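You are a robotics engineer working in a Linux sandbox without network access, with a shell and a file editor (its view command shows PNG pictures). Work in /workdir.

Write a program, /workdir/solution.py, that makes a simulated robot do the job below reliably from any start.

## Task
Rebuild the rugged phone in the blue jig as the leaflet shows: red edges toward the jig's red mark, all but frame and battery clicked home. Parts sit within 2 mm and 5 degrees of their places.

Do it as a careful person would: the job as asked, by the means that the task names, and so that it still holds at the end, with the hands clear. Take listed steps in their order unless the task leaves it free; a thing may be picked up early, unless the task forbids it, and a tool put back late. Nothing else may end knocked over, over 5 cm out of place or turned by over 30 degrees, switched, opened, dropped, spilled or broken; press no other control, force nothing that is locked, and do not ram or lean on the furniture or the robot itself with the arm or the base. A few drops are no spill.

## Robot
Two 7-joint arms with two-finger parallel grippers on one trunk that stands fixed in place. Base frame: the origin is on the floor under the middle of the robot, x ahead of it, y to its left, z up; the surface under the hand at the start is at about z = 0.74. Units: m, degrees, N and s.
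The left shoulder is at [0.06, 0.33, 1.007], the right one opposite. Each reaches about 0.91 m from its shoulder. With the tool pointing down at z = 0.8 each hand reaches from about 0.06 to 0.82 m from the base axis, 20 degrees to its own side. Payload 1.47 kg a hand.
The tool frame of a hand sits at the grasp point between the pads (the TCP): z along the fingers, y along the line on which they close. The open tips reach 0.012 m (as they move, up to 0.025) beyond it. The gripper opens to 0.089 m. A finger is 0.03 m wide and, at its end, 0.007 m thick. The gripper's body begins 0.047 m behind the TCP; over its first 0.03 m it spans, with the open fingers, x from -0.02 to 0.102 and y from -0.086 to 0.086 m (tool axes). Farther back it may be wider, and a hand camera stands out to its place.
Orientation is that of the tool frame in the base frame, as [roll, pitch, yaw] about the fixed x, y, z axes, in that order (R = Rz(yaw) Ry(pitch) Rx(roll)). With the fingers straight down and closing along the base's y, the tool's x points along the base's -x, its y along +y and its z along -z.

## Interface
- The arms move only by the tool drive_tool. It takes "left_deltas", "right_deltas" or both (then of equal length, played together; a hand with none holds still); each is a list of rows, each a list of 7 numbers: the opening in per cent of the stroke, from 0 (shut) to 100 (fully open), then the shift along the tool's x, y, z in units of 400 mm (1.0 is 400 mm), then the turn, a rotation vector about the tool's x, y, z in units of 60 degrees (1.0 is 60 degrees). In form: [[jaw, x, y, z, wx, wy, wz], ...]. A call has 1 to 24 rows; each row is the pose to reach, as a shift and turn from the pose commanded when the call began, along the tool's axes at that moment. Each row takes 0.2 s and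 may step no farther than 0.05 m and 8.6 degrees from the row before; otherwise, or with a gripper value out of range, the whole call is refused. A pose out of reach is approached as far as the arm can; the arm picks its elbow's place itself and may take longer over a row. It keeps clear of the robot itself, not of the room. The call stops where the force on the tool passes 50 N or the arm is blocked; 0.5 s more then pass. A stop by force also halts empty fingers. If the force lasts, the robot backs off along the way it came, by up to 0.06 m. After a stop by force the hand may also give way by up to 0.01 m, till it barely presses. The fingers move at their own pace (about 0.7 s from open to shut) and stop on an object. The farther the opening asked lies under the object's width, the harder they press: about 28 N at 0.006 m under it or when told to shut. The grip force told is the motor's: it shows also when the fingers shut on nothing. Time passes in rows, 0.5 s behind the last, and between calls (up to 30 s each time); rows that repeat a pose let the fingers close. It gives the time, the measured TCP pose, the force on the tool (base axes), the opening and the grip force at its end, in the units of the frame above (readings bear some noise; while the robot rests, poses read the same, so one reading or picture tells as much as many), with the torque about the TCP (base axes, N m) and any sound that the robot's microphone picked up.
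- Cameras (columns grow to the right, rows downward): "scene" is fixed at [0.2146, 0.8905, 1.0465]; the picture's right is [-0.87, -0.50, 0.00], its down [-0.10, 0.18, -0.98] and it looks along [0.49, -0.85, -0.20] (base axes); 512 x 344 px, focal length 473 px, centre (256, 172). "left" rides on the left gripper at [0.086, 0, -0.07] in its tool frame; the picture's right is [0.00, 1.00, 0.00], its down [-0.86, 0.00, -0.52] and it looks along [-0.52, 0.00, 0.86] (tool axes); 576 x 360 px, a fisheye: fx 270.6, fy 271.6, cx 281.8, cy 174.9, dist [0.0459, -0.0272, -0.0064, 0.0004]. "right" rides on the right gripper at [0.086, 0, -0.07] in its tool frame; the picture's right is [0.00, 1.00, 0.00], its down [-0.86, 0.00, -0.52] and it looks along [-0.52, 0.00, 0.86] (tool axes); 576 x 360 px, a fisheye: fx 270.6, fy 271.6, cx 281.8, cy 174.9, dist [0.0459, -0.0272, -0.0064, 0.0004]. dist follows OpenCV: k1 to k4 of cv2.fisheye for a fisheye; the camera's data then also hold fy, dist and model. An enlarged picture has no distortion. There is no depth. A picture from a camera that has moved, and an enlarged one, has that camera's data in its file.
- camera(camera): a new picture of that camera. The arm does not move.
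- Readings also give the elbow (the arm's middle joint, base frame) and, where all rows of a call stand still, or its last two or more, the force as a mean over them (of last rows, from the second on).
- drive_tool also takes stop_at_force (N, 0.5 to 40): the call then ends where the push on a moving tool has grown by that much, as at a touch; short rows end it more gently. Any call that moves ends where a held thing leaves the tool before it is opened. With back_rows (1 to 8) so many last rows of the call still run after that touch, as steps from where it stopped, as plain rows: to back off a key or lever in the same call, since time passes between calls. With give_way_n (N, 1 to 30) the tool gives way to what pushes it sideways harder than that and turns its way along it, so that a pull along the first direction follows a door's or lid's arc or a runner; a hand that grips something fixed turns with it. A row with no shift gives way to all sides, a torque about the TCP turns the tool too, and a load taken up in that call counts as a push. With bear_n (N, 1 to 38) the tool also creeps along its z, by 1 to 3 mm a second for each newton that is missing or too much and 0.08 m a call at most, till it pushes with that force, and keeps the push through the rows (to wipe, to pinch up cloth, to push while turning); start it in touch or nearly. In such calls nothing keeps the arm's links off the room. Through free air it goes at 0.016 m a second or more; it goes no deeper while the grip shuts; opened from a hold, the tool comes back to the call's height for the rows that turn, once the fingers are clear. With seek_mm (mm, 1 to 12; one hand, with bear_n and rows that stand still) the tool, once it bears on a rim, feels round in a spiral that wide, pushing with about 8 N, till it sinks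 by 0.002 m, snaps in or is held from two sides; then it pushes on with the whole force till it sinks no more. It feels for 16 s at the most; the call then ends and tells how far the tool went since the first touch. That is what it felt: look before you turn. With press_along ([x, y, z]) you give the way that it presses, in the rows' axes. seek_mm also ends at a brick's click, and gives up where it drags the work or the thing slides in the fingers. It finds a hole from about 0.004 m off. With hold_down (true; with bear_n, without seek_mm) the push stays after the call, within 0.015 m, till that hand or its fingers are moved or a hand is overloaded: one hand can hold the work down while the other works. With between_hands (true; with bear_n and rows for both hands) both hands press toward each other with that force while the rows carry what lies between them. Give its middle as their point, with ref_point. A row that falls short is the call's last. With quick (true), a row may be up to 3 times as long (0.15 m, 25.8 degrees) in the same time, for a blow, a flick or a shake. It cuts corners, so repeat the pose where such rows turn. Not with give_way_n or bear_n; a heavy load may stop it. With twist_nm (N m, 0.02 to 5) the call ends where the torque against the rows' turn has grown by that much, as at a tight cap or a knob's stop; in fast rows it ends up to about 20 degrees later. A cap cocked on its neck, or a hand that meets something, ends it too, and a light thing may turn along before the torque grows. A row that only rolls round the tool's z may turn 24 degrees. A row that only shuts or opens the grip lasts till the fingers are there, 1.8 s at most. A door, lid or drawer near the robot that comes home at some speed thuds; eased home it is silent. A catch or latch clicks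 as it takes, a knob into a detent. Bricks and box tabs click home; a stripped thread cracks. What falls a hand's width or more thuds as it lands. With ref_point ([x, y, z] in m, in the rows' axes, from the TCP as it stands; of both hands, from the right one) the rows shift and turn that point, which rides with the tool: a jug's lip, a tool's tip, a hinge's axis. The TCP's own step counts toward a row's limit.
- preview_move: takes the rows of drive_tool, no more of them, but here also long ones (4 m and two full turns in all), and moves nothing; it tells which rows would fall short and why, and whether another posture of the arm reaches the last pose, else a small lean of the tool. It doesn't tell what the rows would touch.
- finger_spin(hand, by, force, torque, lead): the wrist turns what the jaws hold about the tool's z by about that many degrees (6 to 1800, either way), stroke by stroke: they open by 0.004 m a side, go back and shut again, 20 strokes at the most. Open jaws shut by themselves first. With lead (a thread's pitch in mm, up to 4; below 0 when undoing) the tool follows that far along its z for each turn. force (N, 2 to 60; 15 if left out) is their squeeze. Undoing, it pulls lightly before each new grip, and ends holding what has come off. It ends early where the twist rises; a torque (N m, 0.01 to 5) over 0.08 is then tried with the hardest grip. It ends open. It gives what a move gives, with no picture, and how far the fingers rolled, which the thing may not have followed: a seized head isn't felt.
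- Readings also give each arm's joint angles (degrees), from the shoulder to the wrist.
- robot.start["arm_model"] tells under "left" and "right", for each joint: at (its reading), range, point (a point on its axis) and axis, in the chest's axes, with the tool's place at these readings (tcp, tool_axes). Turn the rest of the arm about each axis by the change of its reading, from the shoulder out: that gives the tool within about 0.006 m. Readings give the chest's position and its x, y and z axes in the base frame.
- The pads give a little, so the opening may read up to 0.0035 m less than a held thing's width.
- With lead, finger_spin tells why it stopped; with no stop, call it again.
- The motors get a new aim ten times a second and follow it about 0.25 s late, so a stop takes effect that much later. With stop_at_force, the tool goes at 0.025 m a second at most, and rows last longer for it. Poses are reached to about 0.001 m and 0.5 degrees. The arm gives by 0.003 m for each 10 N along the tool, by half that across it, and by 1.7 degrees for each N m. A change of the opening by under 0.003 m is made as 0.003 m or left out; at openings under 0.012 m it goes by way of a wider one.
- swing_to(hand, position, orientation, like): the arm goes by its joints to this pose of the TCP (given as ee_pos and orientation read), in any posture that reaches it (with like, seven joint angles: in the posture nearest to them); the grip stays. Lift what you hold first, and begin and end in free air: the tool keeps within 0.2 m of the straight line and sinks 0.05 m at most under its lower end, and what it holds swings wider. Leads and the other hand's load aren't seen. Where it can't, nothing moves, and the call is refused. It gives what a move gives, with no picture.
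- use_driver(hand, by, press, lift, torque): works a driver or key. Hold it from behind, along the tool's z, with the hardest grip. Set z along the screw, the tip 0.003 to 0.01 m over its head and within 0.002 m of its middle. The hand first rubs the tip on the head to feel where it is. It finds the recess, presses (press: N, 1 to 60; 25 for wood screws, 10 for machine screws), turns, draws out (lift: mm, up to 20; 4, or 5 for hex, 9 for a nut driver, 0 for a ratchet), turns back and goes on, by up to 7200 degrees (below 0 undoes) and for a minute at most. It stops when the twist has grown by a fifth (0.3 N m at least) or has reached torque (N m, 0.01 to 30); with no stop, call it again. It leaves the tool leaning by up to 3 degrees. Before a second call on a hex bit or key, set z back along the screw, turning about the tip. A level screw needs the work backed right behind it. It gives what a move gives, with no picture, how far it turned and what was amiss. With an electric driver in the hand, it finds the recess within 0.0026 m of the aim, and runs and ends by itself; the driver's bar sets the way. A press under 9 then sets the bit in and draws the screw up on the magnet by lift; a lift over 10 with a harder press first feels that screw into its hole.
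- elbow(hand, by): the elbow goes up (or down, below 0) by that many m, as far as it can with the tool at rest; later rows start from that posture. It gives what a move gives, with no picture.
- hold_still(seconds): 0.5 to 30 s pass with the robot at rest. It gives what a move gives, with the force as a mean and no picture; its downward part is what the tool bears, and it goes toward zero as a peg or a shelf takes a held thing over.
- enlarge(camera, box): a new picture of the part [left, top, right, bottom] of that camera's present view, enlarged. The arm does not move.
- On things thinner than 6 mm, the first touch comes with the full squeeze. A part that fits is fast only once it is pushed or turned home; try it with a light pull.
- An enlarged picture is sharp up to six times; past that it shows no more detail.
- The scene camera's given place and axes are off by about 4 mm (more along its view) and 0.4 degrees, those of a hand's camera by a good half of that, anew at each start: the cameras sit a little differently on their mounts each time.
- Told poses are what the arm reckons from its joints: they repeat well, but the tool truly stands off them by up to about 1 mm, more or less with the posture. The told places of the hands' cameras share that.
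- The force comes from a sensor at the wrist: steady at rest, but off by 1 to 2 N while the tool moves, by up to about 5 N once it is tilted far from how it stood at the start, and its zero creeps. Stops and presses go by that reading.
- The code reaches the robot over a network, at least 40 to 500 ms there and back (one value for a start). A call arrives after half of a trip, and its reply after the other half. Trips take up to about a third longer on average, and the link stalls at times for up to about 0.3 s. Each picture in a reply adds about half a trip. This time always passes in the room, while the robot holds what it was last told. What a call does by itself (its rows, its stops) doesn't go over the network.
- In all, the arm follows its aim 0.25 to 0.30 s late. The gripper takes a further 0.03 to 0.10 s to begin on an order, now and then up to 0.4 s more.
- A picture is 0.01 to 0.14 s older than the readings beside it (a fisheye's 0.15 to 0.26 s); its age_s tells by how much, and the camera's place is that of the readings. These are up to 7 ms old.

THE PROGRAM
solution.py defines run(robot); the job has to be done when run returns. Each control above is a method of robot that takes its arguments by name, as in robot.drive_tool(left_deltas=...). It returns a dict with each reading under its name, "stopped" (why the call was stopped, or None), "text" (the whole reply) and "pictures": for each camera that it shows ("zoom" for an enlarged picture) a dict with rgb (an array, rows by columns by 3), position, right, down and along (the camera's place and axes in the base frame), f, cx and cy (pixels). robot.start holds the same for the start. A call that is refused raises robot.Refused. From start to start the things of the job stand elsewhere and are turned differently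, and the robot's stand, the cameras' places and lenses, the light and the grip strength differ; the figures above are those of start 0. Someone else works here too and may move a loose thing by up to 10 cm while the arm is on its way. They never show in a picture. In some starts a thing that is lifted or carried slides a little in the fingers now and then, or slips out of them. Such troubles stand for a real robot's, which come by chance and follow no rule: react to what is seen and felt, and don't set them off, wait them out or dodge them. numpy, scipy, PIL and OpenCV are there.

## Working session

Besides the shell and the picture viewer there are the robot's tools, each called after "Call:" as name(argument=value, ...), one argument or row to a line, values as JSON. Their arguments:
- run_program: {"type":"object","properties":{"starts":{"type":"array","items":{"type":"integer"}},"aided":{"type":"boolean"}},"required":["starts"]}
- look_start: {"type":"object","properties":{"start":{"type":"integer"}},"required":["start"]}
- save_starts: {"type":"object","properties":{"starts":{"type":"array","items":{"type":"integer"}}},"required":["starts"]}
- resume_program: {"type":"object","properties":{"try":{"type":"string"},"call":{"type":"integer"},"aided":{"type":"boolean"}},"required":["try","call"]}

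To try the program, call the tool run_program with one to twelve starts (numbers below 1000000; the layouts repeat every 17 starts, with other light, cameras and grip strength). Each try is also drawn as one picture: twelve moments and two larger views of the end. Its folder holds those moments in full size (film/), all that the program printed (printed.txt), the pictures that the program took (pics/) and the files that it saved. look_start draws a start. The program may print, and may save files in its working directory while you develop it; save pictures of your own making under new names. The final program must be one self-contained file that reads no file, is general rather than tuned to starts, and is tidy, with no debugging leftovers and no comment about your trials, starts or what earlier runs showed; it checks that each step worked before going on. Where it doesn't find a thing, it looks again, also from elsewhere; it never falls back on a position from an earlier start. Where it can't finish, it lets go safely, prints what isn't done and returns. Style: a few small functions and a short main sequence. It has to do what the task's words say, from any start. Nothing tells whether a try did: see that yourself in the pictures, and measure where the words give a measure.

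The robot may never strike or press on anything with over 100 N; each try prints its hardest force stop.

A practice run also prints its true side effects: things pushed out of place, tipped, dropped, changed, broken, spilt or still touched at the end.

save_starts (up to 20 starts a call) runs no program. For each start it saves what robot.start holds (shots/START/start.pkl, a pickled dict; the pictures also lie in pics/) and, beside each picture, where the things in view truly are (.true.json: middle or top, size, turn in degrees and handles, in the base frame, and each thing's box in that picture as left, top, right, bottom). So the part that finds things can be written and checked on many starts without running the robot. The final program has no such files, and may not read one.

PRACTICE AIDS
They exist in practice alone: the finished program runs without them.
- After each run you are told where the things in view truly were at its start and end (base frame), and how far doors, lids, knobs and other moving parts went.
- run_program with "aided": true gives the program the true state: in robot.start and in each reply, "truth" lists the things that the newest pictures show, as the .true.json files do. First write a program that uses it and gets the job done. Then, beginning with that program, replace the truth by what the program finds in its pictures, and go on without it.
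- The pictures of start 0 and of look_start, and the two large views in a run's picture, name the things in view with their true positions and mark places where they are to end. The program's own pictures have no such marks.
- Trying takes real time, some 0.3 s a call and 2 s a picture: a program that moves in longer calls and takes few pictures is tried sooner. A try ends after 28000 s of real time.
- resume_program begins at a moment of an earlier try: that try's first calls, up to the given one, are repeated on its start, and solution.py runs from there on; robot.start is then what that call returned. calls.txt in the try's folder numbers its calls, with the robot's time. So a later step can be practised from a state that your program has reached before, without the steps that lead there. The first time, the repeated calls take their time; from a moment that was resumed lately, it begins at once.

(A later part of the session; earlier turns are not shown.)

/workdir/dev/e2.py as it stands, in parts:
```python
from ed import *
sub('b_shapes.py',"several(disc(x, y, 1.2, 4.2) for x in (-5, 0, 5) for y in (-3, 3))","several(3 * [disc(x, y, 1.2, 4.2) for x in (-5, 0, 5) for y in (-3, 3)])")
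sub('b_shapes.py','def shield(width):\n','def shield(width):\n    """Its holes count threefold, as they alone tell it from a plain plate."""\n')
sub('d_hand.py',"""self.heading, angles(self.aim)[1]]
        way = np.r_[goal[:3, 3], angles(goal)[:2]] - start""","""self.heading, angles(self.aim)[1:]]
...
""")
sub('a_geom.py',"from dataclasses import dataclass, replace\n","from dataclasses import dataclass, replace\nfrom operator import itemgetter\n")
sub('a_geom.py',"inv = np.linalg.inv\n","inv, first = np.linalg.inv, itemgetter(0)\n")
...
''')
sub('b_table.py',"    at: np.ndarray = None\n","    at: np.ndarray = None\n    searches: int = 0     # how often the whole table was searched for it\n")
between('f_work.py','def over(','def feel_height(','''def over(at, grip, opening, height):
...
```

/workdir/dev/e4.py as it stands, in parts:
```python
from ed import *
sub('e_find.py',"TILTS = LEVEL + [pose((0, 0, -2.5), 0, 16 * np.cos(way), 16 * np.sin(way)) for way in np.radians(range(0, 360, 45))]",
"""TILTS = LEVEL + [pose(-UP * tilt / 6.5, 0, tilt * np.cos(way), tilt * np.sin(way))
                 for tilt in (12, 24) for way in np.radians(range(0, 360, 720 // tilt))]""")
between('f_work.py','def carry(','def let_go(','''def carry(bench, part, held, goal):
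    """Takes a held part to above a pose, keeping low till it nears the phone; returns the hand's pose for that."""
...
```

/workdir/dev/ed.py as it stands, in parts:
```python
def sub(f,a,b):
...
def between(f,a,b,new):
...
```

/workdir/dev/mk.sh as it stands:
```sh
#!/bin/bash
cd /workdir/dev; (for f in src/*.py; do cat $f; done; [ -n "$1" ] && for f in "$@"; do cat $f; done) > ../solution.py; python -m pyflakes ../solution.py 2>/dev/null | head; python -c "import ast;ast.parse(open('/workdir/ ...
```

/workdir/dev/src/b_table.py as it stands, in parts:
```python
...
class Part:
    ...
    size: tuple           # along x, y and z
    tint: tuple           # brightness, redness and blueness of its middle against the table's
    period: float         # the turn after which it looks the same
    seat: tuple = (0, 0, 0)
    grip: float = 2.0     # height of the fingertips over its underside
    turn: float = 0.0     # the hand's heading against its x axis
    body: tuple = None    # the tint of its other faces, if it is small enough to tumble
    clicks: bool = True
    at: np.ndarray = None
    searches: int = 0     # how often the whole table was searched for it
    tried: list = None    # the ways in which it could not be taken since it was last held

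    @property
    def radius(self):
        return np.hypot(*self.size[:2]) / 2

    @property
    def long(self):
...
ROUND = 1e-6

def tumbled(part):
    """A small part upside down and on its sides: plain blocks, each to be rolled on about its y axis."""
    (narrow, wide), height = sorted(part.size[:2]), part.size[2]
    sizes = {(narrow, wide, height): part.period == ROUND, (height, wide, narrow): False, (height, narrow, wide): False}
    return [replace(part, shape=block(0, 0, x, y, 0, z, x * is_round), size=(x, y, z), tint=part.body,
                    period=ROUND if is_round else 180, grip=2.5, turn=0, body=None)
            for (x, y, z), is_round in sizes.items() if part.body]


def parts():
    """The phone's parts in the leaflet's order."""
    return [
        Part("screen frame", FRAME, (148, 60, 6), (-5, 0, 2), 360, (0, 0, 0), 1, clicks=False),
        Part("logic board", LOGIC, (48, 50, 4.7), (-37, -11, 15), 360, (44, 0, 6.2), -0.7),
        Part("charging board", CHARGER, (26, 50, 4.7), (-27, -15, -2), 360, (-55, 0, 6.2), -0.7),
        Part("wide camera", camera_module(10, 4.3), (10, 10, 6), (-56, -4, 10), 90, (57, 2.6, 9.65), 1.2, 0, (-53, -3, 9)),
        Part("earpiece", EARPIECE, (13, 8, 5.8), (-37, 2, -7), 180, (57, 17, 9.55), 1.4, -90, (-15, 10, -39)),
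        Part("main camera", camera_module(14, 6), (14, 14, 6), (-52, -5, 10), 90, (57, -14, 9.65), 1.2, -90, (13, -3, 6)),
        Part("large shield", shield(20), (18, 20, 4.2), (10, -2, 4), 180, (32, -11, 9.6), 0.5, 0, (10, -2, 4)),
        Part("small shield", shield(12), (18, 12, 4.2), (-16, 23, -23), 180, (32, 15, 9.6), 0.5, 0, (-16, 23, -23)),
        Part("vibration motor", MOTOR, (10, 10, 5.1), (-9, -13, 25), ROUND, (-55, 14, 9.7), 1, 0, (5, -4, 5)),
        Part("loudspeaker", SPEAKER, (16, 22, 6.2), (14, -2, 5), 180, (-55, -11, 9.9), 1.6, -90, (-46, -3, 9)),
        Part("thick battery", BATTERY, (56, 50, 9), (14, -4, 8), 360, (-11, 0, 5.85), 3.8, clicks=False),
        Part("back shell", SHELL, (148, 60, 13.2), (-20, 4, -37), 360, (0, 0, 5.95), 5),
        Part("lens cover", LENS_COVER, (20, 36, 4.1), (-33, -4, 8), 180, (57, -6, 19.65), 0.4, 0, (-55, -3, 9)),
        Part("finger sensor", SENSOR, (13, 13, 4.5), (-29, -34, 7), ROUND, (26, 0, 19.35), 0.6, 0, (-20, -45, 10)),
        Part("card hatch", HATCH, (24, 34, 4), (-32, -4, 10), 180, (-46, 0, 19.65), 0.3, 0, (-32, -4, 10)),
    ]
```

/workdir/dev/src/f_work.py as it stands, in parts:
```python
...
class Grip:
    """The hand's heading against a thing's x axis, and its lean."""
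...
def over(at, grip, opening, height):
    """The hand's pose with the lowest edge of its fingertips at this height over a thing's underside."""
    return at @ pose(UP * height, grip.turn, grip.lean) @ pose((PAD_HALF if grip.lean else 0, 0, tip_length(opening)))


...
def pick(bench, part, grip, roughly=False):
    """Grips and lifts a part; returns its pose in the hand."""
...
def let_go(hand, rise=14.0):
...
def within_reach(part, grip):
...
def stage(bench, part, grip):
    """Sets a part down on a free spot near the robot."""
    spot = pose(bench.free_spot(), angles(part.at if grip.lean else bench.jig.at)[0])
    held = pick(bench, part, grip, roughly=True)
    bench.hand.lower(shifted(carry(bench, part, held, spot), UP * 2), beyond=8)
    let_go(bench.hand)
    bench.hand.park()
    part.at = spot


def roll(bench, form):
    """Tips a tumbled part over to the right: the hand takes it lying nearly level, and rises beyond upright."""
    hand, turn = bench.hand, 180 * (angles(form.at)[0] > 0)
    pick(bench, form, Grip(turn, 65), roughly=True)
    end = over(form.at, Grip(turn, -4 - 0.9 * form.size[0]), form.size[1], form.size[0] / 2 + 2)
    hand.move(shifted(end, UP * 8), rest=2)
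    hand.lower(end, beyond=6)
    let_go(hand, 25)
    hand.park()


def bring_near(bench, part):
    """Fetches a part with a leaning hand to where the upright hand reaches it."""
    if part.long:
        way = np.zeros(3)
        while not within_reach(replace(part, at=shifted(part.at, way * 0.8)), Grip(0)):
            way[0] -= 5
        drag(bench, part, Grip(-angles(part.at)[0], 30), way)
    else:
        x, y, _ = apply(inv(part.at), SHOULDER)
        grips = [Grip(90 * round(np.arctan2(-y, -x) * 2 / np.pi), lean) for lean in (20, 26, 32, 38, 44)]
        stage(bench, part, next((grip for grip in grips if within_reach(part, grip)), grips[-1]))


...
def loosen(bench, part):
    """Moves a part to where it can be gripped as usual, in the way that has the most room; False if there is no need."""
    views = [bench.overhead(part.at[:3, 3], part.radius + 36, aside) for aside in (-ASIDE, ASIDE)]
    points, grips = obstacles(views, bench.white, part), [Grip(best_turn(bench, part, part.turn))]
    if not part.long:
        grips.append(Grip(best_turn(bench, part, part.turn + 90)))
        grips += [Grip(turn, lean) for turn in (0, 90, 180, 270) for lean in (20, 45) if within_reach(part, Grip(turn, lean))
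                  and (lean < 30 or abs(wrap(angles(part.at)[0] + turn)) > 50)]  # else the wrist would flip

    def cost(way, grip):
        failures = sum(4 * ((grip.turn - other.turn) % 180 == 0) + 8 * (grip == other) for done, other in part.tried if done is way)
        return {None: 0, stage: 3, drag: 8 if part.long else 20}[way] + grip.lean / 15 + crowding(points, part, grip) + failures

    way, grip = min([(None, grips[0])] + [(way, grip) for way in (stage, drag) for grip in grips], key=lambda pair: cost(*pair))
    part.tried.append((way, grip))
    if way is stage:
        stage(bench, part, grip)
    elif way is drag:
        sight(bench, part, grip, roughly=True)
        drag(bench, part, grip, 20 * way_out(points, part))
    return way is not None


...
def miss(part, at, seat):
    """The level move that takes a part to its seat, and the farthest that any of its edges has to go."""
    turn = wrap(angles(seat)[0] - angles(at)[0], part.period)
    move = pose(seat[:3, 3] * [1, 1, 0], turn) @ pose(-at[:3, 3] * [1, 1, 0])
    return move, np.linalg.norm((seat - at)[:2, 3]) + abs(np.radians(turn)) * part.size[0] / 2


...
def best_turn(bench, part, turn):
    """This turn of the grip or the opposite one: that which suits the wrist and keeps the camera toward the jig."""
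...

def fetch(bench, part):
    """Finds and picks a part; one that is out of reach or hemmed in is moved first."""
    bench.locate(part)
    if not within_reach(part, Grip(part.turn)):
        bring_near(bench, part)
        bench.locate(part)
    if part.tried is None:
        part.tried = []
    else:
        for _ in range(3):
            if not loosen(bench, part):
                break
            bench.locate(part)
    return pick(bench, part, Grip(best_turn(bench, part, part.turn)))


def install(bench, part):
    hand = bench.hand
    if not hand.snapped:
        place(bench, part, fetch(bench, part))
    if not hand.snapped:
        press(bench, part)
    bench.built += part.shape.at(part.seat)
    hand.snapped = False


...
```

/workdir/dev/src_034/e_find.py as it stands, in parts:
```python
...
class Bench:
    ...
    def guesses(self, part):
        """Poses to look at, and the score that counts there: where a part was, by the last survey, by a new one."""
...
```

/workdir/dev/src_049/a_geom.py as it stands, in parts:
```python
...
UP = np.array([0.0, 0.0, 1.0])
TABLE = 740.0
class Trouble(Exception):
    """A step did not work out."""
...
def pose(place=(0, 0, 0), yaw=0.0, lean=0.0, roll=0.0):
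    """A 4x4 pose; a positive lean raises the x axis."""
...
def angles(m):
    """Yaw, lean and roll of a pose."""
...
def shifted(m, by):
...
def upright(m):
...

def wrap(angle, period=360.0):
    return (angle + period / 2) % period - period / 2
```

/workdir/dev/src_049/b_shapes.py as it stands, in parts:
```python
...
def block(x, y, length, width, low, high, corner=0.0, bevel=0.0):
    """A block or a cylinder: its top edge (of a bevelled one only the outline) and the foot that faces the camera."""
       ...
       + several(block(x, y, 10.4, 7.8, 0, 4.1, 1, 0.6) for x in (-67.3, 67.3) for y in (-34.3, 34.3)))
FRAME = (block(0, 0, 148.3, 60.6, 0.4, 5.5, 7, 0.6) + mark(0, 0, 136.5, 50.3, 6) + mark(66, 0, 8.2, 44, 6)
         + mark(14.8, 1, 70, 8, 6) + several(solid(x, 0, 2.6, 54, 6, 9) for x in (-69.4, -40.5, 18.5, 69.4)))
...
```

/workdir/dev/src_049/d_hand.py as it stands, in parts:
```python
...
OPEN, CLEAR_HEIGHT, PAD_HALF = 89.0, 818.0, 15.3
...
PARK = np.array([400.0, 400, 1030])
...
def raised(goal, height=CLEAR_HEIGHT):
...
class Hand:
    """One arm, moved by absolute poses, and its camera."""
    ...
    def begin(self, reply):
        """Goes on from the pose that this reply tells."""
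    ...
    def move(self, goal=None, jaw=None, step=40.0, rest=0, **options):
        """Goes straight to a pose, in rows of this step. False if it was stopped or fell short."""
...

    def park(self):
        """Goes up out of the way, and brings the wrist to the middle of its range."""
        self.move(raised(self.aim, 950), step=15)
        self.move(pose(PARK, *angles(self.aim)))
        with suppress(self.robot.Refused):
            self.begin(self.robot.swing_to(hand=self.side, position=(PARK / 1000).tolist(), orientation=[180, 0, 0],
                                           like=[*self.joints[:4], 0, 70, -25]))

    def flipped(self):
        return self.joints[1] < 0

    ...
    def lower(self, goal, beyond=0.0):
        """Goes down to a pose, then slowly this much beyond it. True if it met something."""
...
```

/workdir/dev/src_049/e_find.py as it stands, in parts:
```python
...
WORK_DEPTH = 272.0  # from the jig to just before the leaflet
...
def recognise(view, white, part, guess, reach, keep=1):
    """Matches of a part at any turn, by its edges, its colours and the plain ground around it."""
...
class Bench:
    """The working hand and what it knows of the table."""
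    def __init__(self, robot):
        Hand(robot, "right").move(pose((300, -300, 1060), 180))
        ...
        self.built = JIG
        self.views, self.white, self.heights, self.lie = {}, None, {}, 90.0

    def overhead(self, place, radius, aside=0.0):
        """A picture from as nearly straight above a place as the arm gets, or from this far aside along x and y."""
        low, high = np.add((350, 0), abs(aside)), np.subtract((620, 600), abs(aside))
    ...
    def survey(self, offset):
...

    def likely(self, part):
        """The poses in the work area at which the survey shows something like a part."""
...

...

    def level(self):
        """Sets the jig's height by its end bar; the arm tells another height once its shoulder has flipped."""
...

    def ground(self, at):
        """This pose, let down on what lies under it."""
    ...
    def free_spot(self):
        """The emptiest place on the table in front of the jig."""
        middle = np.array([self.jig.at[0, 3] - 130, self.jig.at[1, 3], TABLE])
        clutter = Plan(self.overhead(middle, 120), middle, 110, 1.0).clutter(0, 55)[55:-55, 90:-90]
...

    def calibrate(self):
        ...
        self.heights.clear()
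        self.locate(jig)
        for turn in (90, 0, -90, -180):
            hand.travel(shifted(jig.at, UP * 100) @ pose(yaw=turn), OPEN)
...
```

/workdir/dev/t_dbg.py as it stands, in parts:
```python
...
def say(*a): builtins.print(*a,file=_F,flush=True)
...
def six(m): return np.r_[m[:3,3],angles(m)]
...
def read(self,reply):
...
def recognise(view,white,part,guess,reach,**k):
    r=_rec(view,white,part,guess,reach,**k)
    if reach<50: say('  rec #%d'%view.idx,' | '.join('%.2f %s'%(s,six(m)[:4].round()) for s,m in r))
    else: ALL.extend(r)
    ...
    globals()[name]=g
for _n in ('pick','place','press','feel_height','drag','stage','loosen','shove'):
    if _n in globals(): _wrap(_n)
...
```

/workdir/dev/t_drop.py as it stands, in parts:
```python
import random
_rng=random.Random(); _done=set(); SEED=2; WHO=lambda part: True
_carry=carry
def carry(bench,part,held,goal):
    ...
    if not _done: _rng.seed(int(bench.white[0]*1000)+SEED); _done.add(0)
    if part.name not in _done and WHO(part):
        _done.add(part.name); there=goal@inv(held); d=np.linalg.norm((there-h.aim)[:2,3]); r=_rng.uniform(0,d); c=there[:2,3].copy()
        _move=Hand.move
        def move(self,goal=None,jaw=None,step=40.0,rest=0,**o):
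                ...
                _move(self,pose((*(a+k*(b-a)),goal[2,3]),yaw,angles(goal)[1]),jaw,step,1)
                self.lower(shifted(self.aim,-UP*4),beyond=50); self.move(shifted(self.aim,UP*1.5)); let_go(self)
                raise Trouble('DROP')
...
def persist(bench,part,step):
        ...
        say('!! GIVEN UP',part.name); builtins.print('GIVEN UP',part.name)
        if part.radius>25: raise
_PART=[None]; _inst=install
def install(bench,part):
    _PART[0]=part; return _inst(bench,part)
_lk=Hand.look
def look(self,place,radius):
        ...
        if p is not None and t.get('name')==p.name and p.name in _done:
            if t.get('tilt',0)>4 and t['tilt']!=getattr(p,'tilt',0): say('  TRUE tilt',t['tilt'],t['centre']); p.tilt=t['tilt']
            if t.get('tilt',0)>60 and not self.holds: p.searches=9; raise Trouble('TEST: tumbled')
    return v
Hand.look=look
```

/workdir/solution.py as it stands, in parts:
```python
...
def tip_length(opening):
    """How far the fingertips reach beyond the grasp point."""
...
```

View /tmp/a.png

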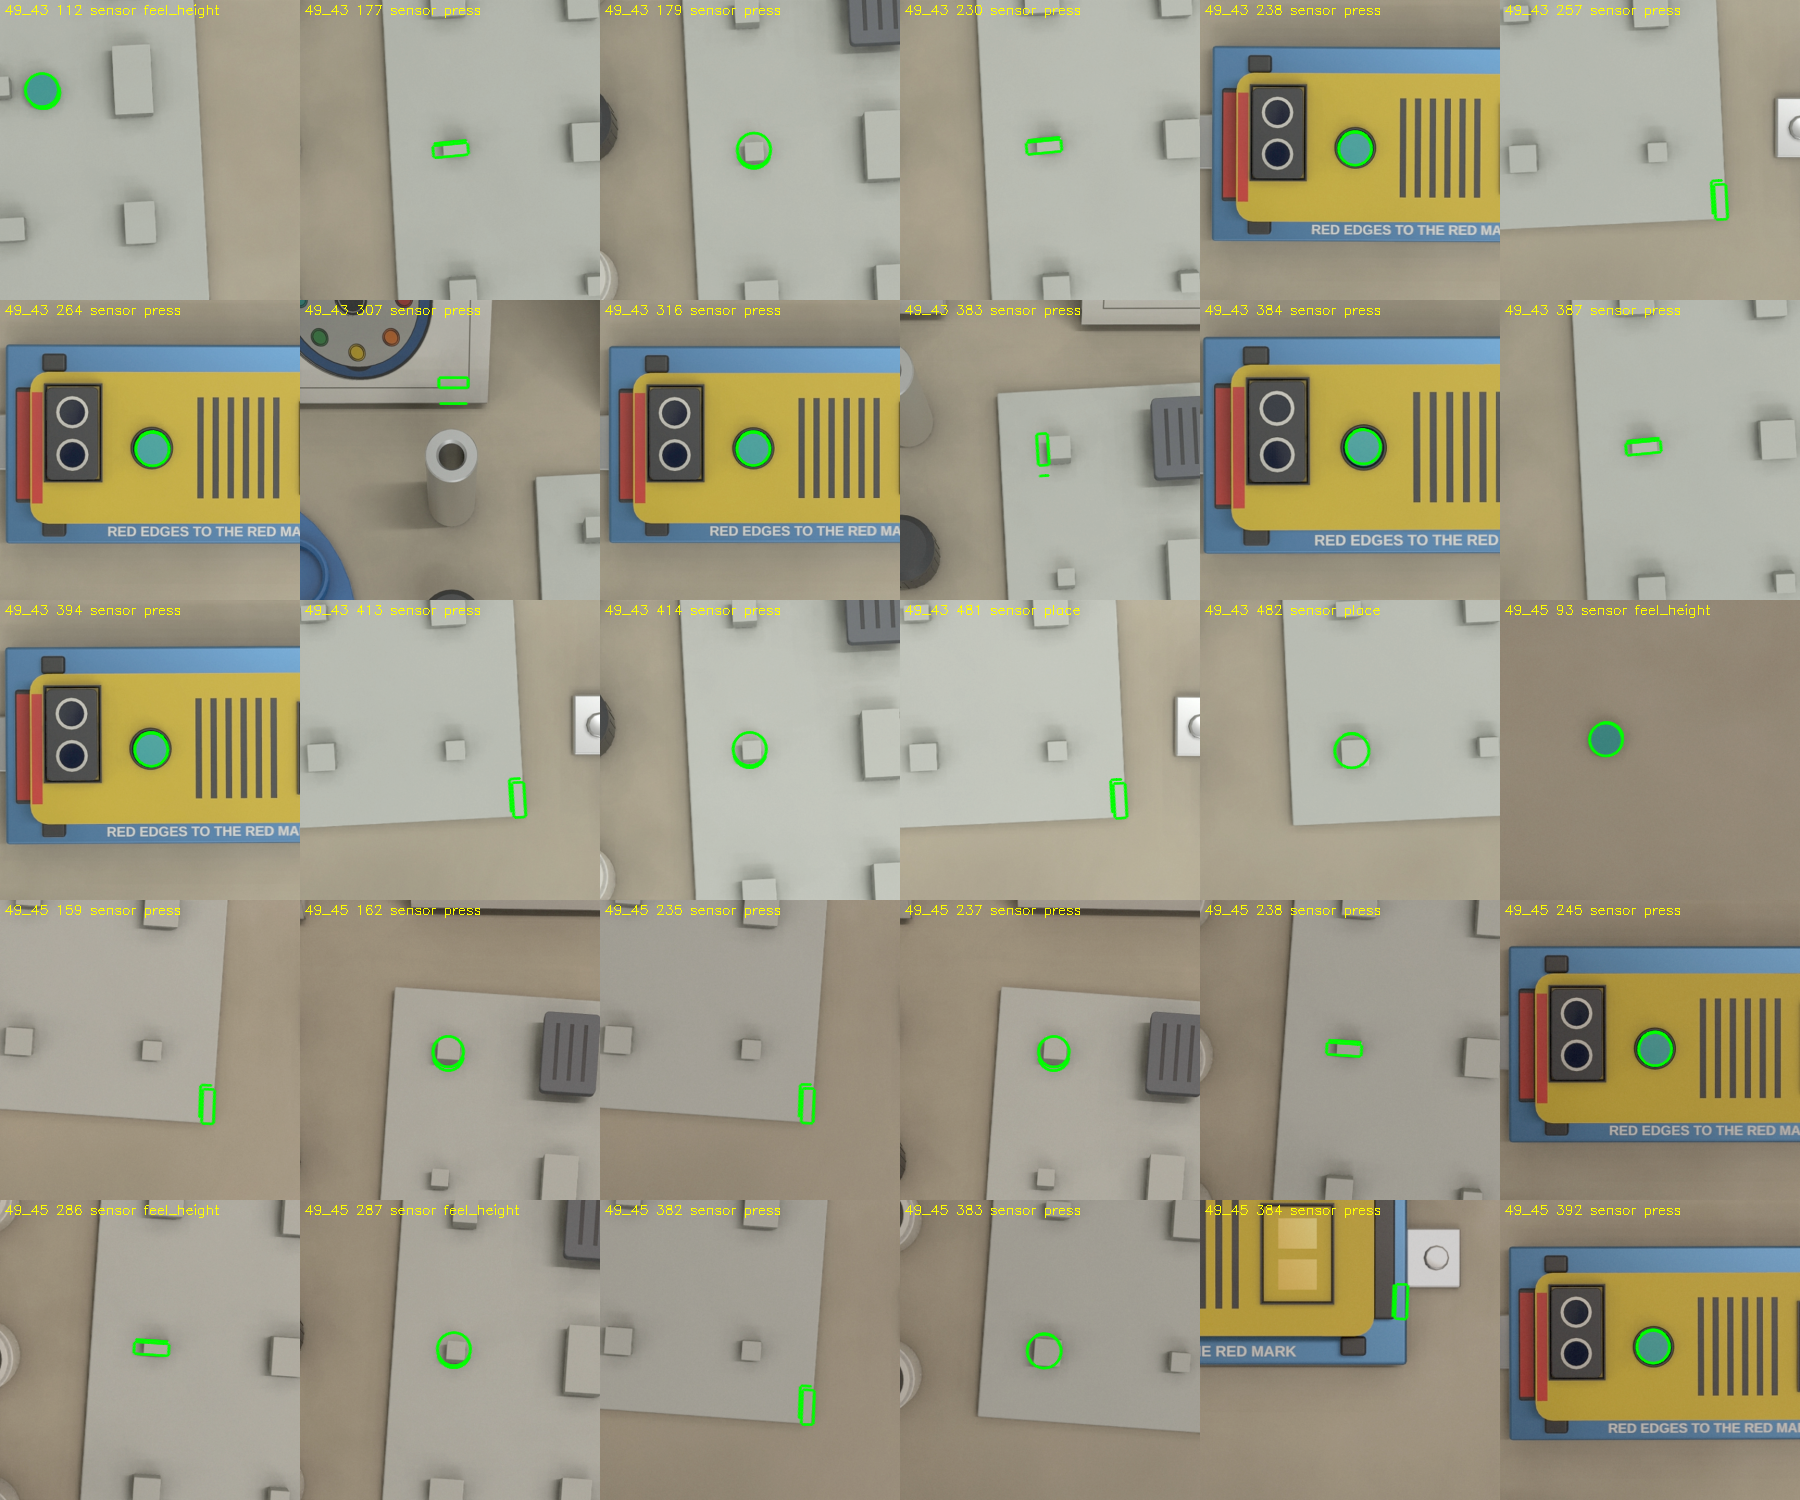

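```bash
cd /workdir/dev; python - <<'E'
from ed import *
between('b_table.py','def tumbled(part):','def parts():','''def tumbled(part):
    """A small part upside down and on its sides: plain blocks, each to be rolled on about its y axis."""
    (narrow, wide), height = sorted(part.size[:2]), part.size[2]
    periods = {(narrow, wide, height): part.period, (height, wide, narrow): 180, (height, narrow, wide): 180}
    return [replace(part, shape=block(0, 0, x, y, 0, z, x if period == ROUND else 0), size=(x, y, z), tint=part.body,
                    period=period, grip=2.5, turn=0, is_upright=False) for (x, y, z), period in periods.items() if part.body]


''')
sub('b_table.py','''    at: np.ndarray = None
''','''    is_upright: bool = True
    at: np.ndarray = None
''')
sub('a_geom.py','''def wrap(angle''','''def apart(one, other):
    """The level distance between two poses."""
    return np.linalg.norm((one - other)[:2, 3])


def wrap(angle''')
between('d_hand.py','    def park(self):','    def flipped','''    def park(self):
        """Goes up out of the way, and brings the wrist, and if it can the shoulder, to the middle of their ranges."""
        self.move(raised(self.aim, 950), step=15)
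        self.move(pose(PARK, *angles(self.aim)))
        for arm in ((-60, -40, 40, 130), self.joints[:4]):
            with suppress(self.robot.Refused):
                return self.begin(self.robot.swing_to(hand=self.side, position=(PARK / 1000).tolist(),
                                                      orientation=[180, 0, 0], like=[*arm, 0, 70, -25]))

''')
sub('e_find.py','''        self.views, self.white, self.heights, self.lie = {}, None, {}, 90.0
''','''        self.views, self.white, self.heights, self.lie = {}, None, {}, 90.0
        self.spot = pose()  # where a part was last set aside
        self.misled = []    # where the present part was taken to lie, in vain
''')
between('e_find.py','    def likely(self, part):','    def level(self):','''    def sightings(self, view, part, guess, reach, keep=1):
        """Where a picture may show a part, as (score, part or tumbled form at that pose); plain forms count for less."""
        found = [(score, replace(part, at=at)) for score, at in recognise(view, self.white, part, guess, reach, keep)]
        marked, top = found[0]
        for form in tumbled(part) if part.searches or part.tried is not None else ():
            decoys = self.misled + 2 * [self.jig.at @ pose(place) for place in JIG_LUGS]
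            for score, at in recognise(view, self.white, form, guess, reach, keep):
                if marked < 0.63 * score or apart(at, top.at) > part.radius:
                    found.append((0.8 * score - 0.08 * sum(apart(at, decoy) < 8 for decoy in decoys), replace(form, at=at)))
        return found

    def likely(self, part):
        """The poses in the work area at which the survey shows something like a part."""
        height = TABLE + (12.5 if part is self.jig else 0 if part.long else 11)
        yaw = self.lie if part.period == ROUND else 90
        depth = np.inf if part is self.jig else self.jig.at[0, 3] + WORK_DEPTH
        matches = [(score, seen.at) for spot, view in self.views.items() if spot[0] - 90 < depth
                   for score, seen in self.sightings(view, part, pose((*spot, height), yaw), 90, keep=3) if seen.at[0, 3] < depth]
        matches.sort(key=first, reverse=True)
        poses = []
        for score, at in matches:
            if score > matches[0][0] - 0.15 and all(apart(at, other) > 20 for other in poses):
                poses.append(at)
        return poses[:5]

    def inspect(self, part, guesses, reach=30):
        """The best sighting of a part in close looks at these guesses."""
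        matches = [match for at in guesses
                   for match in self.sightings(self.overhead(at[:3, 3], part.radius + reach + 5), part, at, reach)]
        return max(matches, key=first, default=(0, None))

    def locate(self, part):
        """A part as it lies: where it was or where the last survey shows it, else by a new survey from other places."""
        known = part.at is not None
        score, seen = self.inspect(part, [part.at], 45) if known else self.inspect(part, self.likely(part))
        if score < 0.53:
            self.survey((0, 45, -45)[part.searches % 3])
            part.searches += 1
            score, seen = max((max(score + 0.15, 0.48) if known else score, seen), self.inspect(part, self.likely(part)), key=first)
        if score < 0.45:
            raise Trouble("it was not found")
        if part.period == 180 and not known:
            self.lie = angles(seen.at)[0]  # round parts are taken to lie like their neighbours
        return seen

''')
sub('e_find.py','''        self.locate(jig)
''','''        jig.at = self.locate(jig).at
''')
sub('e_find.py','''        """The emptiest place on the table in front of the jig."""
        middle = np.array([self.jig.at[0, 3] - 130,''','''        """The emptiest place on the table in front of the jig."""
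        middle = np.array([self.jig.at[0, 3] - 135,''')
sub('b_shapes.py','''FRAME = (''','''JIG_LUGS = [(sign * x, y, 0) for sign in (1, -1) for x, y in ((100, 0), (67, 34), (67, -34))]  # these look like plain parts
FRAME = (''')
sub('f_work.py','''    return at @ pose(UP * height, grip.turn, grip.lean) @ pose((PAD_HALF if grip.lean else 0, 0, tip_length(opening)))
''','''    edge, ahead = (PAD_HALF, (grip.lean - 45) / 10) if grip.lean else (0, 0)  # a leaning pad's corner straddles the middle
    return at @ pose(UP * height, grip.turn) @ pose((ahead, 0, 0), 0, grip.lean) @ pose((edge, 0, tip_length(opening)))
''')
sub('f_work.py','''    spot = pose(bench.free_spot(), angles(part.at if grip.lean else bench.jig.at)[0])
''','''    spot = bench.spot = pose(bench.free_spot(), angles(part.at if grip.lean else bench.jig.at)[0])
''')
between('f_work.py','def roll(bench, form):','def bring_near','''def roll(bench, part):
    """Tips a tumbled part over to the right: the hand takes it lying nearly level, and rises beyond upright."""
    hand, turn = bench.hand, 180 * (angles(part.at)[0] > 0)
    pick(bench, part, Grip(turn, 65), roughly=True)
    end = over(part.at, Grip(turn, -3 - 0.9 * part.size[0]), part.size[1], part.size[0] / 2 + 2)
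    hand.move(shifted(end, UP * 8), rest=2)
    hand.lower(end, beyond=6)
    let_go(hand, 25)
    hand.park()


''')
sub('f_work.py','''    way, grip = min([(None, grips[0])] + [''','''    way, grip = min([(None, grips[0])] * part.is_upright + [''')
between('f_work.py','def fetch(bench, part):','def install','''def prepare(bench, part):
    """Makes one move with a part that is out of reach, tumbled or hemmed in; False if it needs none."""
    if not within_reach(part, Grip(part.turn)):
        bring_near(bench, part)
    elif not part.is_upright and apart(part.at, bench.spot) < 45 and abs(wrap(angles(part.at)[0] - 90, 180)) < 25:
        roll(bench, part)
    else:
        return part.tried is not None and loosen(bench, part)
    return True


def fetch(bench, part):
    """Finds and picks a part; returns its pose in the hand."""
    for _ in range(8):
        seen = bench.locate(part)
        seen.at = raised(seen.at, bench.ground(seen.at)[2, 3])
        try:
            if not prepare(bench, seen):
                return pick(bench, seen, Grip(best_turn(bench, seen, seen.turn)))
        except Trouble:
            bench.misled.append(seen.at)
            raise
        finally:
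            part.at, part.tried = seen.at, seen.tried or []
    raise Trouble("it could not be laid ready")


''')
sub('f_work.py','''    hand.snapped = False
''','''    hand.snapped, bench.misled = False, []
''')
sub('f_work.py','''return move, np.linalg.norm((seat - at)[:2, 3]) +''','''return move, apart(seat, at) +''')
E
./mk.sh; grep -n "tried" ../solution.py
```

```text
180:    tried: list = None    # the ways in which it could not be taken since it was last held
650:        for form in tumbled(part) if part.searches or part.tried is not None else ():
797:    part.tried = []
902:        failures = sum(4 * ((grip.turn - other.turn) % 180 == 0) + 8 * (grip == other) for done, other in part.tried if done is way)
906:    part.tried.append((way, grip))
991:        return part.tried is not None and loosen(bench, part)
1007:            part.at, part.tried = seen.at, seen.tried or []
```

```bash
cd /workdir/runs; for d in 049_* 051_*; do echo $d $(tail -1 $d/dbg.txt | cut -c1-60) $(stat -c %y $d/dbg.txt | cut -c12-19) $(ls -tr $d/pics | head -1 | xargs -I{} stat -c %y $d/pics/{} | cut -c12-19); done; df -h /workdir | tail -1; du -sh /workdir/runs
```

```text
049_start35 real 1719.3020327091217 cpu 143.806335861 10:50:11 00:00:00
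049_start36 real 1472.978744506836 cpu 142.271823139 10:45:37 00:00:00
049_start38 real 1577.5958998203278 cpu 153.244356383 10:47:38 00:00:00
049_start39 real 1502.9868910312653 cpu 142.310232671 10:46:21 00:00:00
049_start40 real 1449.6126127243042 cpu 134.952265287 10:45:46 00:00:00
049_start42 real 1739.1234664916992 cpu 153.103467719 10:50:17 00:00:00
049_start43 real 3323.480697154999 cpu 184.251710997 11:16:26 00:00:00
049_start44 real 1461.5733127593994 cpu 136.849899296 10:45:24 00:00:00
049_start45 real 3533.1454565525055 cpu 169.927188224 11:20:28 00:00:00
049_start46 real 1647.0538396835327 cpu 154.503263746 10:49:01 00:00:00
049_start47 real 1494.1153836250305 cpu 153.354446037 10:45:59 00:00:00
049_start48 real 2361.528865814209 cpu 206.115637814 11:00:37 00:00:00
051_start13 real 412.83998680114746 cpu 20.855245024 12:50:43 00:00:00
051_start3 real 534.2707753181458 cpu 21.652525268 12:52:43 00:00:00
051_start7 real 230.57973265647888 cpu 19.601317632 12:47:42 00:00:00
/dev/vda        252G   11G   71G  14% /
9.3G	/workdir/runs
```

```bash
cd /workdir/dev; python - <<'E'
s=open('t_dbg.py').read()
s=s.replace("'stage','loosen','shove'):","'stage','loosen','roll'):")
s=s.replace("if reach<50: say('  rec #%d'%view.idx,","if reach<50: say('  rec #%d'%view.idx,*([] if part.is_upright else ['F%dx%d'%part.size[:2]]),")
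s+='''
_locate=Bench.locate
def locate(self,part):
    r=_locate(self,part); say('  LOCATED','upright' if r.is_upright else 'TUMBLED %s'%(r.size,),six(r.at)[:4].round()); return r
Bench.locate=locate
_park=Hand.park
def park(self):
    _park(self); say('  parked',np.round(self.joints))
Hand.park=park
'''
open('t_dbg.py','w').write(s)
s=open('t_drop.py').read()
s=s.replace("SEED=2; WHO=lambda part: True","SEED=3; WHO=lambda part: part.body and _rng.random()<0.75")
s=s.replace("    if part.name not in _done and WHO(part):\n        _done.add(part.name);","    new=part.name not in _done; _done.add(part.name)\n    if new and WHO(part) and h.reply['clock']<4500:\n       ")
s=s.replace("self.lower(shifted(self.aim,-UP*4),beyond=50); self.move(shifted(self.aim,UP*1.5)); let_go(self)","let_go(self)")
s=s.replace("if t.get('tilt',0)>4 and t['tilt']!=getattr(p,'tilt',0): say('  TRUE tilt',t['tilt'],t['centre']); p.tilt=t['tilt']","if (t.get('tilt',0),t['centre'])!=getattr(p,'tilt',0): say('  TRUE tilt',t.get('tilt'),t['centre']); p.tilt=t.get('tilt',0),t['centre']\n            LOG[-1]['true']=t")
s=s.replace("            if t.get('tilt',0)>60 and not self.holds: p.searches=9; raise Trouble('TEST: tumbled')\n","")
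s=s.replace("    _PART[0]=part; return _inst(bench,part)","    _PART[0]=part; part.n=getattr(part,'n',0)+1\n    if part.n>8: raise Trouble('TEST: too many')\n    return _inst(bench,part)")
s=s.replace("        if part.radius>25: raise","        bench.misled=[]\n        if part.radius>25: raise")
open('t_drop.py','w').write(s)
E
./mk.sh t_dbg.py t_drop.py; sed -n 1,26p t_drop.py
```

```text
import random
_rng=random.Random(); _done=set(); SEED=3; WHO=lambda part: part.body and _rng.random()<0.75
_carry=carry
def carry(bench,part,held,goal):
    h=bench.hand
    if not _done: _rng.seed(int(bench.white[0]*1000)+SEED); _done.add(0)
    new=part.name not in _done; _done.add(part.name)
    if new and WHO(part) and h.reply['clock']<4500:
        there=goal@inv(held); d=np.linalg.norm((there-h.aim)[:2,3]); r=_rng.uniform(0,d); c=there[:2,3].copy()
        _move=Hand.move
        def move(self,goal=None,jaw=None,step=40.0,rest=0,**o):
            a,b=self.aim[:2,3],goal[:2,3]; da,db=np.linalg.norm(a-c),np.linalg.norm(b-c)
            if db<r:
                Hand.move=_move
                k=np.clip((da-r)/max(da-db,1e-6),0,1); yaw=self.heading+k*(unwound(angles(goal)[0])-self.heading)
                _move(self,pose((*(a+k*(b-a)),goal[2,3]),yaw,angles(goal)[1]),jaw,step,1)
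                let_go(self)
                raise Trouble('DROP')
            return _move(self,goal,jaw,step,rest,**o)
        Hand.move=move
        try: return _carry(bench,part,held,goal)
        finally:
            Hand.move=_move; say('  DROP',six(inv(bench.jig.at)@part.at))
    return _carry(bench,part,held,goal)
```

Call:
run_program(
  starts=[0,1,2,3,4,6,7,8,10,13,14,16],
  aided=true,
)

```text
start 0: the program crashed; ended at 45 s after 38 calls; force stops 0; side effects: none; picture: runs/052_start0/film.png
truly, at the start (base frame, m): screen frame middle [0.678, 0.17, 0.744], turned -92.0 degrees; thick battery middle [0.71, 0.03, 0.755], turned -89.0 degrees; logic board middle [0.535, 0.027, 0.753], turned -89.0 degrees; charging board middle [0.62, 0.028, 0.753], turned -89.0 degrees; main camera middle [0.56, 0.428, 0.754], turned -97.0 degrees; wide camera middle [0.554, 0.376, 0.754], turned -97.0 degrees; earpiece middle [0.615, 0.421, 0.754], turned -97.0 degrees; large shield middle [0.609, 0.369, 0.753], turned -97.0 degrees; small shield middle [0.671, 0.414, 0.753], turned -97.0 degrees; loudspeaker middle [0.665, 0.363, 0.754], turned -97.0 degrees; vibration motor middle [0.727, 0.407, 0.754], turned -97.0 degrees; back shell middle [0.779, 0.19, 0.747], turned -95.0 degrees; lens cover middle [0.72, 0.356, 0.753], turned -97.0 degrees; finger sensor middle [0.782, 0.401, 0.753], turned -97.0 degrees; card hatch middle [0.776, 0.349, 0.753], turned -97.0 degrees; stage clip middle [0.374, -0.17, 0.759], turned 180.0 degrees
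truly, at the end (base frame, m): screen frame middle [0.678, 0.17, 0.744], turned -92.0 degrees; thick battery middle [0.71, 0.03, 0.755], turned -89.0 degrees; logic board middle [0.535, 0.027, 0.753], turned -89.0 degrees; charging board middle [0.62, 0.028, 0.753], turned -89.0 degrees; main camera middle [0.56, 0.428, 0.754], turned -97.0 degrees; wide camera middle [0.554, 0.376, 0.754], turned -97.0 degrees; earpiece middle [0.615, 0.421, 0.754], turned -97.0 degrees; large shield middle [0.609, 0.369, 0.753], turned -97.0 degrees; small shield middle [0.671, 0.414, 0.753], turned -97.0 degrees; loudspeaker middle [0.665, 0.363, 0.754], turned -97.0 degrees; vibration motor middle [0.727, 0.407, 0.754], turned -97.0 degrees; back shell middle [0.779, 0.19, 0.747], turned -95.0 degrees; lens cover middle [0.72, 0.356, 0.753], turned -97.0 degrees; finger sensor middle [0.782, 0.401, 0.753], turned -97.0 degrees; card hatch middle [0.776, 0.349, 0.753], turned -97.0 degrees; screw pot middle [0.618, 0.497, 0.752], turned -90.0 degrees
Traceback (most recent call last):
  File "solution.py", line 1119, in run
    try: _run(robot)
         ~~~~^^^^^^^
  File "solution.py", line 1043, in run
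    persist(bench, bench.jig, bench.calibrate)
    ~~~~~~~^^^^^^^^^^^^^^^^^^^^^^^^^^^^^^^^^^^
  File "solution.py", line 1177, in persist
    try: _pers(bench,part,step)
         ~~~~~^^^^^^^^^^^^^^^^^
  File "solution.py", line 1132, in persist
    return _persist(bench,part,step)
  File "solution.py", line 1033, in persist
    return step()
  File "solution.py", line 719, in calibrate
    jig.at = self.locate(jig).at
             ~~~~~~~~~~~^^^^^
  File "solution.py", line 1140, in locate
    r=_locate(self,part); say('  LOCATED','upright' if r.is_upright else 'TUMBLED %s'%(r.size,),six(r.at)[:4].round()); return r
  File "solution.py", line 684, in locate
    score, seen = max((max(score + 0.15, 0.48) if known else score, seen), self.inspect(part, self.likely(part)), key=first)
                                                                                              ~~~~~~~~~~~^^^^^^
  File "solution.py", line 1093, in likely
    ALL.clear(); r=_likely(self,part); say('  rec all',' | '.join('%.2f %s'%(s,six(m)[:4].round()) for s,m in sorted(ALL,key=lambda q:-q[0]) if any(m is x for x in r))); return r
                   ~~~~~~~^^^^^^^^^^^
  File "solution.py", line 663, in likely
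    for score, seen in self.sightings(view, part, pose((*spot, height), yaw), 90, keep=3) if seen.at[0, 3] < depth]
                       ~~~~~~~~~~~~~~^^^^^^^^^^^^^^^^^^^^^^^^^^^^^^^^^^^^^^^^^^^^^^^^^^^^
  File "solution.py", line 648, in sightings
    found = [(score, replace(part, at=at)) for score, at in recognise(view, self.white, part, guess, reach, keep)]
                                                            ~~~~~~~~~^^^^^^^^^^^^^^^^^^^^^^^^^^^^^^^^^^^^^^^^^^^^
TypeError: recognise() takes 5 positional arguments but 6 were given

start 1: the program crashed; ended at 46 s after 38 calls; force stops 0; side effects: none; picture: runs/052_start1/film.png
truly, at the start (base frame, m): screen frame middle [0.433, 0.227, 0.744], turned 110.0 degrees; thick battery middle [0.749, 0.031, 0.755], turned -89.0 degrees; logic board middle [0.574, 0.03, 0.753], turned -89.0 degrees; charging board middle [0.659, 0.03, 0.753], turned -89.0 degrees; main camera middle [0.552, 0.416, 0.754], turned -88.0 degrees; wide camera middle [0.554, 0.365, 0.754], turned -88.0 degrees; large shield middle [0.61, 0.367, 0.753], turned -88.0 degrees; small shield middle [0.664, 0.421, 0.753], turned -88.0 degrees; loudspeaker middle [0.666, 0.369, 0.754], turned -88.0 degrees; back shell middle [0.709, 0.196, 0.747], turned -119.0 degrees; lens cover middle [0.721, 0.371, 0.753], turned -88.0 degrees; card hatch middle [0.777, 0.373, 0.753], turned -88.0 degrees; pot lid middle [0.525, 0.55, 0.744], turned -90.0 degrees; screw pot middle [0.556, 0.497, 0.752], turned -90.0 degrees; stage clip middle [0.374, -0.17, 0.759], turned 180.0 degrees; pot lid middle [0.586, 0.55, 0.744], turned -90.0 degrees
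truly, at the end (base frame, m): screen frame middle [0.433, 0.227, 0.744], turned 110.0 degrees; thick battery middle [0.749, 0.031, 0.755], turned -89.0 degrees; logic board middle [0.574, 0.03, 0.753], turned -89.0 degrees; charging board middle [0.659, 0.03, 0.753], turned -89.0 degrees; main camera middle [0.552, 0.416, 0.754], turned -88.0 degrees; wide camera middle [0.554, 0.365, 0.754], turned -88.0 degrees; large shield middle [0.61, 0.367, 0.753], turned -88.0 degrees; small shield middle [0.664, 0.421, 0.753], turned -88.0 degrees; loudspeaker middle [0.666, 0.369, 0.754], turned -88.0 degrees; vibration motor middle [0.72, 0.423, 0.754], turned -88.0 degrees; back shell middle [0.709, 0.196, 0.747], turned -119.0 degrees; lens cover middle [0.721, 0.371, 0.753], turned -88.0 degrees; finger sensor middle [0.775, 0.425, 0.753], turned -88.0 degrees; card hatch middle [0.777, 0.373, 0.753], turned -88.0 degrees; screw pot middle [0.618, 0.497, 0.752], turned -90.0 degrees; screw pot middle [0.68, 0.497, 0.752], turned -90.0 degrees
Traceback (most recent call last):
  File "solution.py", line 1119, in run
    try: _run(robot)
         ~~~~^^^^^^^
  File "solution.py", line 1043, in run
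    persist(bench, bench.jig, bench.calibrate)
    ~~~~~~~^^^^^^^^^^^^^^^^^^^^^^^^^^^^^^^^^^^
  File "solution.py", line 1177, in persist
    try: _pers(bench,part,step)
         ~~~~~^^^^^^^^^^^^^^^^^
  File "solution.py", line 1132, in persist
    return _persist(bench,part,step)
  File "solution.py", line 1033, in persist
    return step()
  File "solution.py", line 719, in calibrate
    jig.at = self.locate(jig).at
             ~~~~~~~~~~~^^^^^
  File "solution.py", line 1140, in locate
    r=_locate(self,part); say('  LOCATED','upright' if r.is_upright else 'TUMBLED %s'%(r.size,),six(r.at)[:4].round()); return r
  File "solution.py", line 684, in locate
    score, seen = max((max(score + 0.15, 0.48) if known else score, seen), self.inspect(part, self.likely(part)), key=first)
                                                                                              ~~~~~~~~~~~^^^^^^
  File "solution.py", line 1093, in likely
    ALL.clear(); r=_likely(self,part); say('  rec all',' | '.join('%.2f %s'%(s,six(m)[:4].round()) for s,m in sorted(ALL,key=lambda q:-q[0]) if any(m is x for x in r))); return r
                   ~~~~~~~^^^^^^^^^^^
  File "solution.py", line 663, in likely
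    for score, seen in self.sightings(view, part, pose((*spot, height), yaw), 90, keep=3) if seen.at[0, 3] < depth]
                       ~~~~~~~~~~~~~~^^^^^^^^^^^^^^^^^^^^^^^^^^^^^^^^^^^^^^^^^^^^^^^^^^^^
  File "solution.py", line 648, in sightings
    found = [(score, replace(part, at=at)) for score, at in recognise(view, self.white, part, guess, reach, keep)]
                                                            ~~~~~~~~~^^^^^^^^^^^^^^^^^^^^^^^^^^^^^^^^^^^^^^^^^^^^
TypeError: recognise() takes 5 positional arguments but 6 were given

start 2: the program crashed; ended at 53 s after 38 calls; force stops 0; side effects: none; picture: runs/052_start2/film.png
truly, at the start (base frame, m): screen frame middle [0.687, 0.177, 0.744], turned 100.0 degrees; thick battery middle [0.75, 0.03, 0.755], turned -89.0 degrees; logic board middle [0.575, 0.028, 0.753], turned -89.0 degrees; charging board middle [0.66, 0.029, 0.753], turned -89.0 degrees; main camera middle [0.493, 0.412, 0.754], turned -96.0 degrees; wide camera middle [0.488, 0.36, 0.754], turned -96.0 degrees; earpiece middle [0.549, 0.406, 0.754], turned -96.0 degrees; large shield middle [0.543, 0.354, 0.753], turned -96.0 degrees; small shield middle [0.604, 0.4, 0.753], turned -96.0 degrees; loudspeaker middle [0.599, 0.348, 0.754], turned -96.0 degrees; back shell middle [0.786, 0.195, 0.747], turned -82.0 degrees; lens cover middle [0.655, 0.342, 0.753], turned -96.0 degrees; finger sensor middle [0.716, 0.388, 0.753], turned -96.0 degrees; card hatch middle [0.71, 0.336, 0.753], turned -96.0 degrees; screw pot middle [0.556, 0.497, 0.752], turned -90.0 degrees; long parts board middle [0.602, 0.374, 0.745], turned -96.0 degrees
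truly, at the end (base frame, m): screen frame middle [0.687, 0.177, 0.744], turned 100.0 degrees; thick battery middle [0.75, 0.03, 0.755], turned -89.0 degrees; logic board middle [0.575, 0.028, 0.753], turned -89.0 degrees; charging board middle [0.66, 0.029, 0.753], turned -89.0 degrees; main camera middle [0.493, 0.412, 0.754], turned -96.0 degrees; wide camera middle [0.488, 0.36, 0.754], turned -96.0 degrees; earpiece middle [0.549, 0.406, 0.754], turned -96.0 degrees; large shield middle [0.543, 0.354, 0.753], turned -96.0 degrees; small shield middle [0.604, 0.4, 0.753], turned -96.0 degrees; loudspeaker middle [0.599, 0.348, 0.754], turned -96.0 degrees; back shell middle [0.786, 0.195, 0.747], turned -82.0 degrees; lens cover middle [0.655, 0.342, 0.753], turned -96.0 degrees; finger sensor middle [0.716, 0.388, 0.753], turned -96.0 degrees; card hatch middle [0.71, 0.336, 0.753], turned -96.0 degrees; screw pot middle [0.618, 0.497, 0.752], turned -90.0 degrees; screw pot middle [0.68, 0.497, 0.752], turned -90.0 degrees
Traceback (most recent call last):
  File "solution.py", line 1119, in run
    try: _run(robot)
         ~~~~^^^^^^^
  File "solution.py", line 1043, in run
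    persist(bench, bench.jig, bench.calibrate)
    ~~~~~~~^^^^^^^^^^^^^^^^^^^^^^^^^^^^^^^^^^^
  File "solution.py", line 1177, in persist
    try: _pers(bench,part,step)
         ~~~~~^^^^^^^^^^^^^^^^^
  File "solution.py", line 1132, in persist
    return _persist(bench,part,step)
  File "solution.py", line 1033, in persist
    return step()
  File "solution.py", line 719, in calibrate
    jig.at = self.locate(jig).at
             ~~~~~~~~~~~^^^^^
  File "solution.py", line 1140, in locate
    r=_locate(self,part); say('  LOCATED','upright' if r.is_upright else 'TUMBLED %s'%(r.size,),six(r.at)[:4].round()); return r
  File "solution.py", line 684, in locate
    score, seen = max((max(score + 0.15, 0.48) if known else score, seen), self.inspect(part, self.likely(part)), key=first)
                                                                                              ~~~~~~~~~~~^^^^^^
  File "solution.py", line 1093, in likely
    ALL.clear(); r=_likely(self,part); say('  rec all',' | '.join('%.2f %s'%(s,six(m)[:4].round()) for s,m in sorted(ALL,key=lambda q:-q[0]) if any(m is x for x in r))); return r
                   ~~~~~~~^^^^^^^^^^^
  File "solution.py", line 663, in likely
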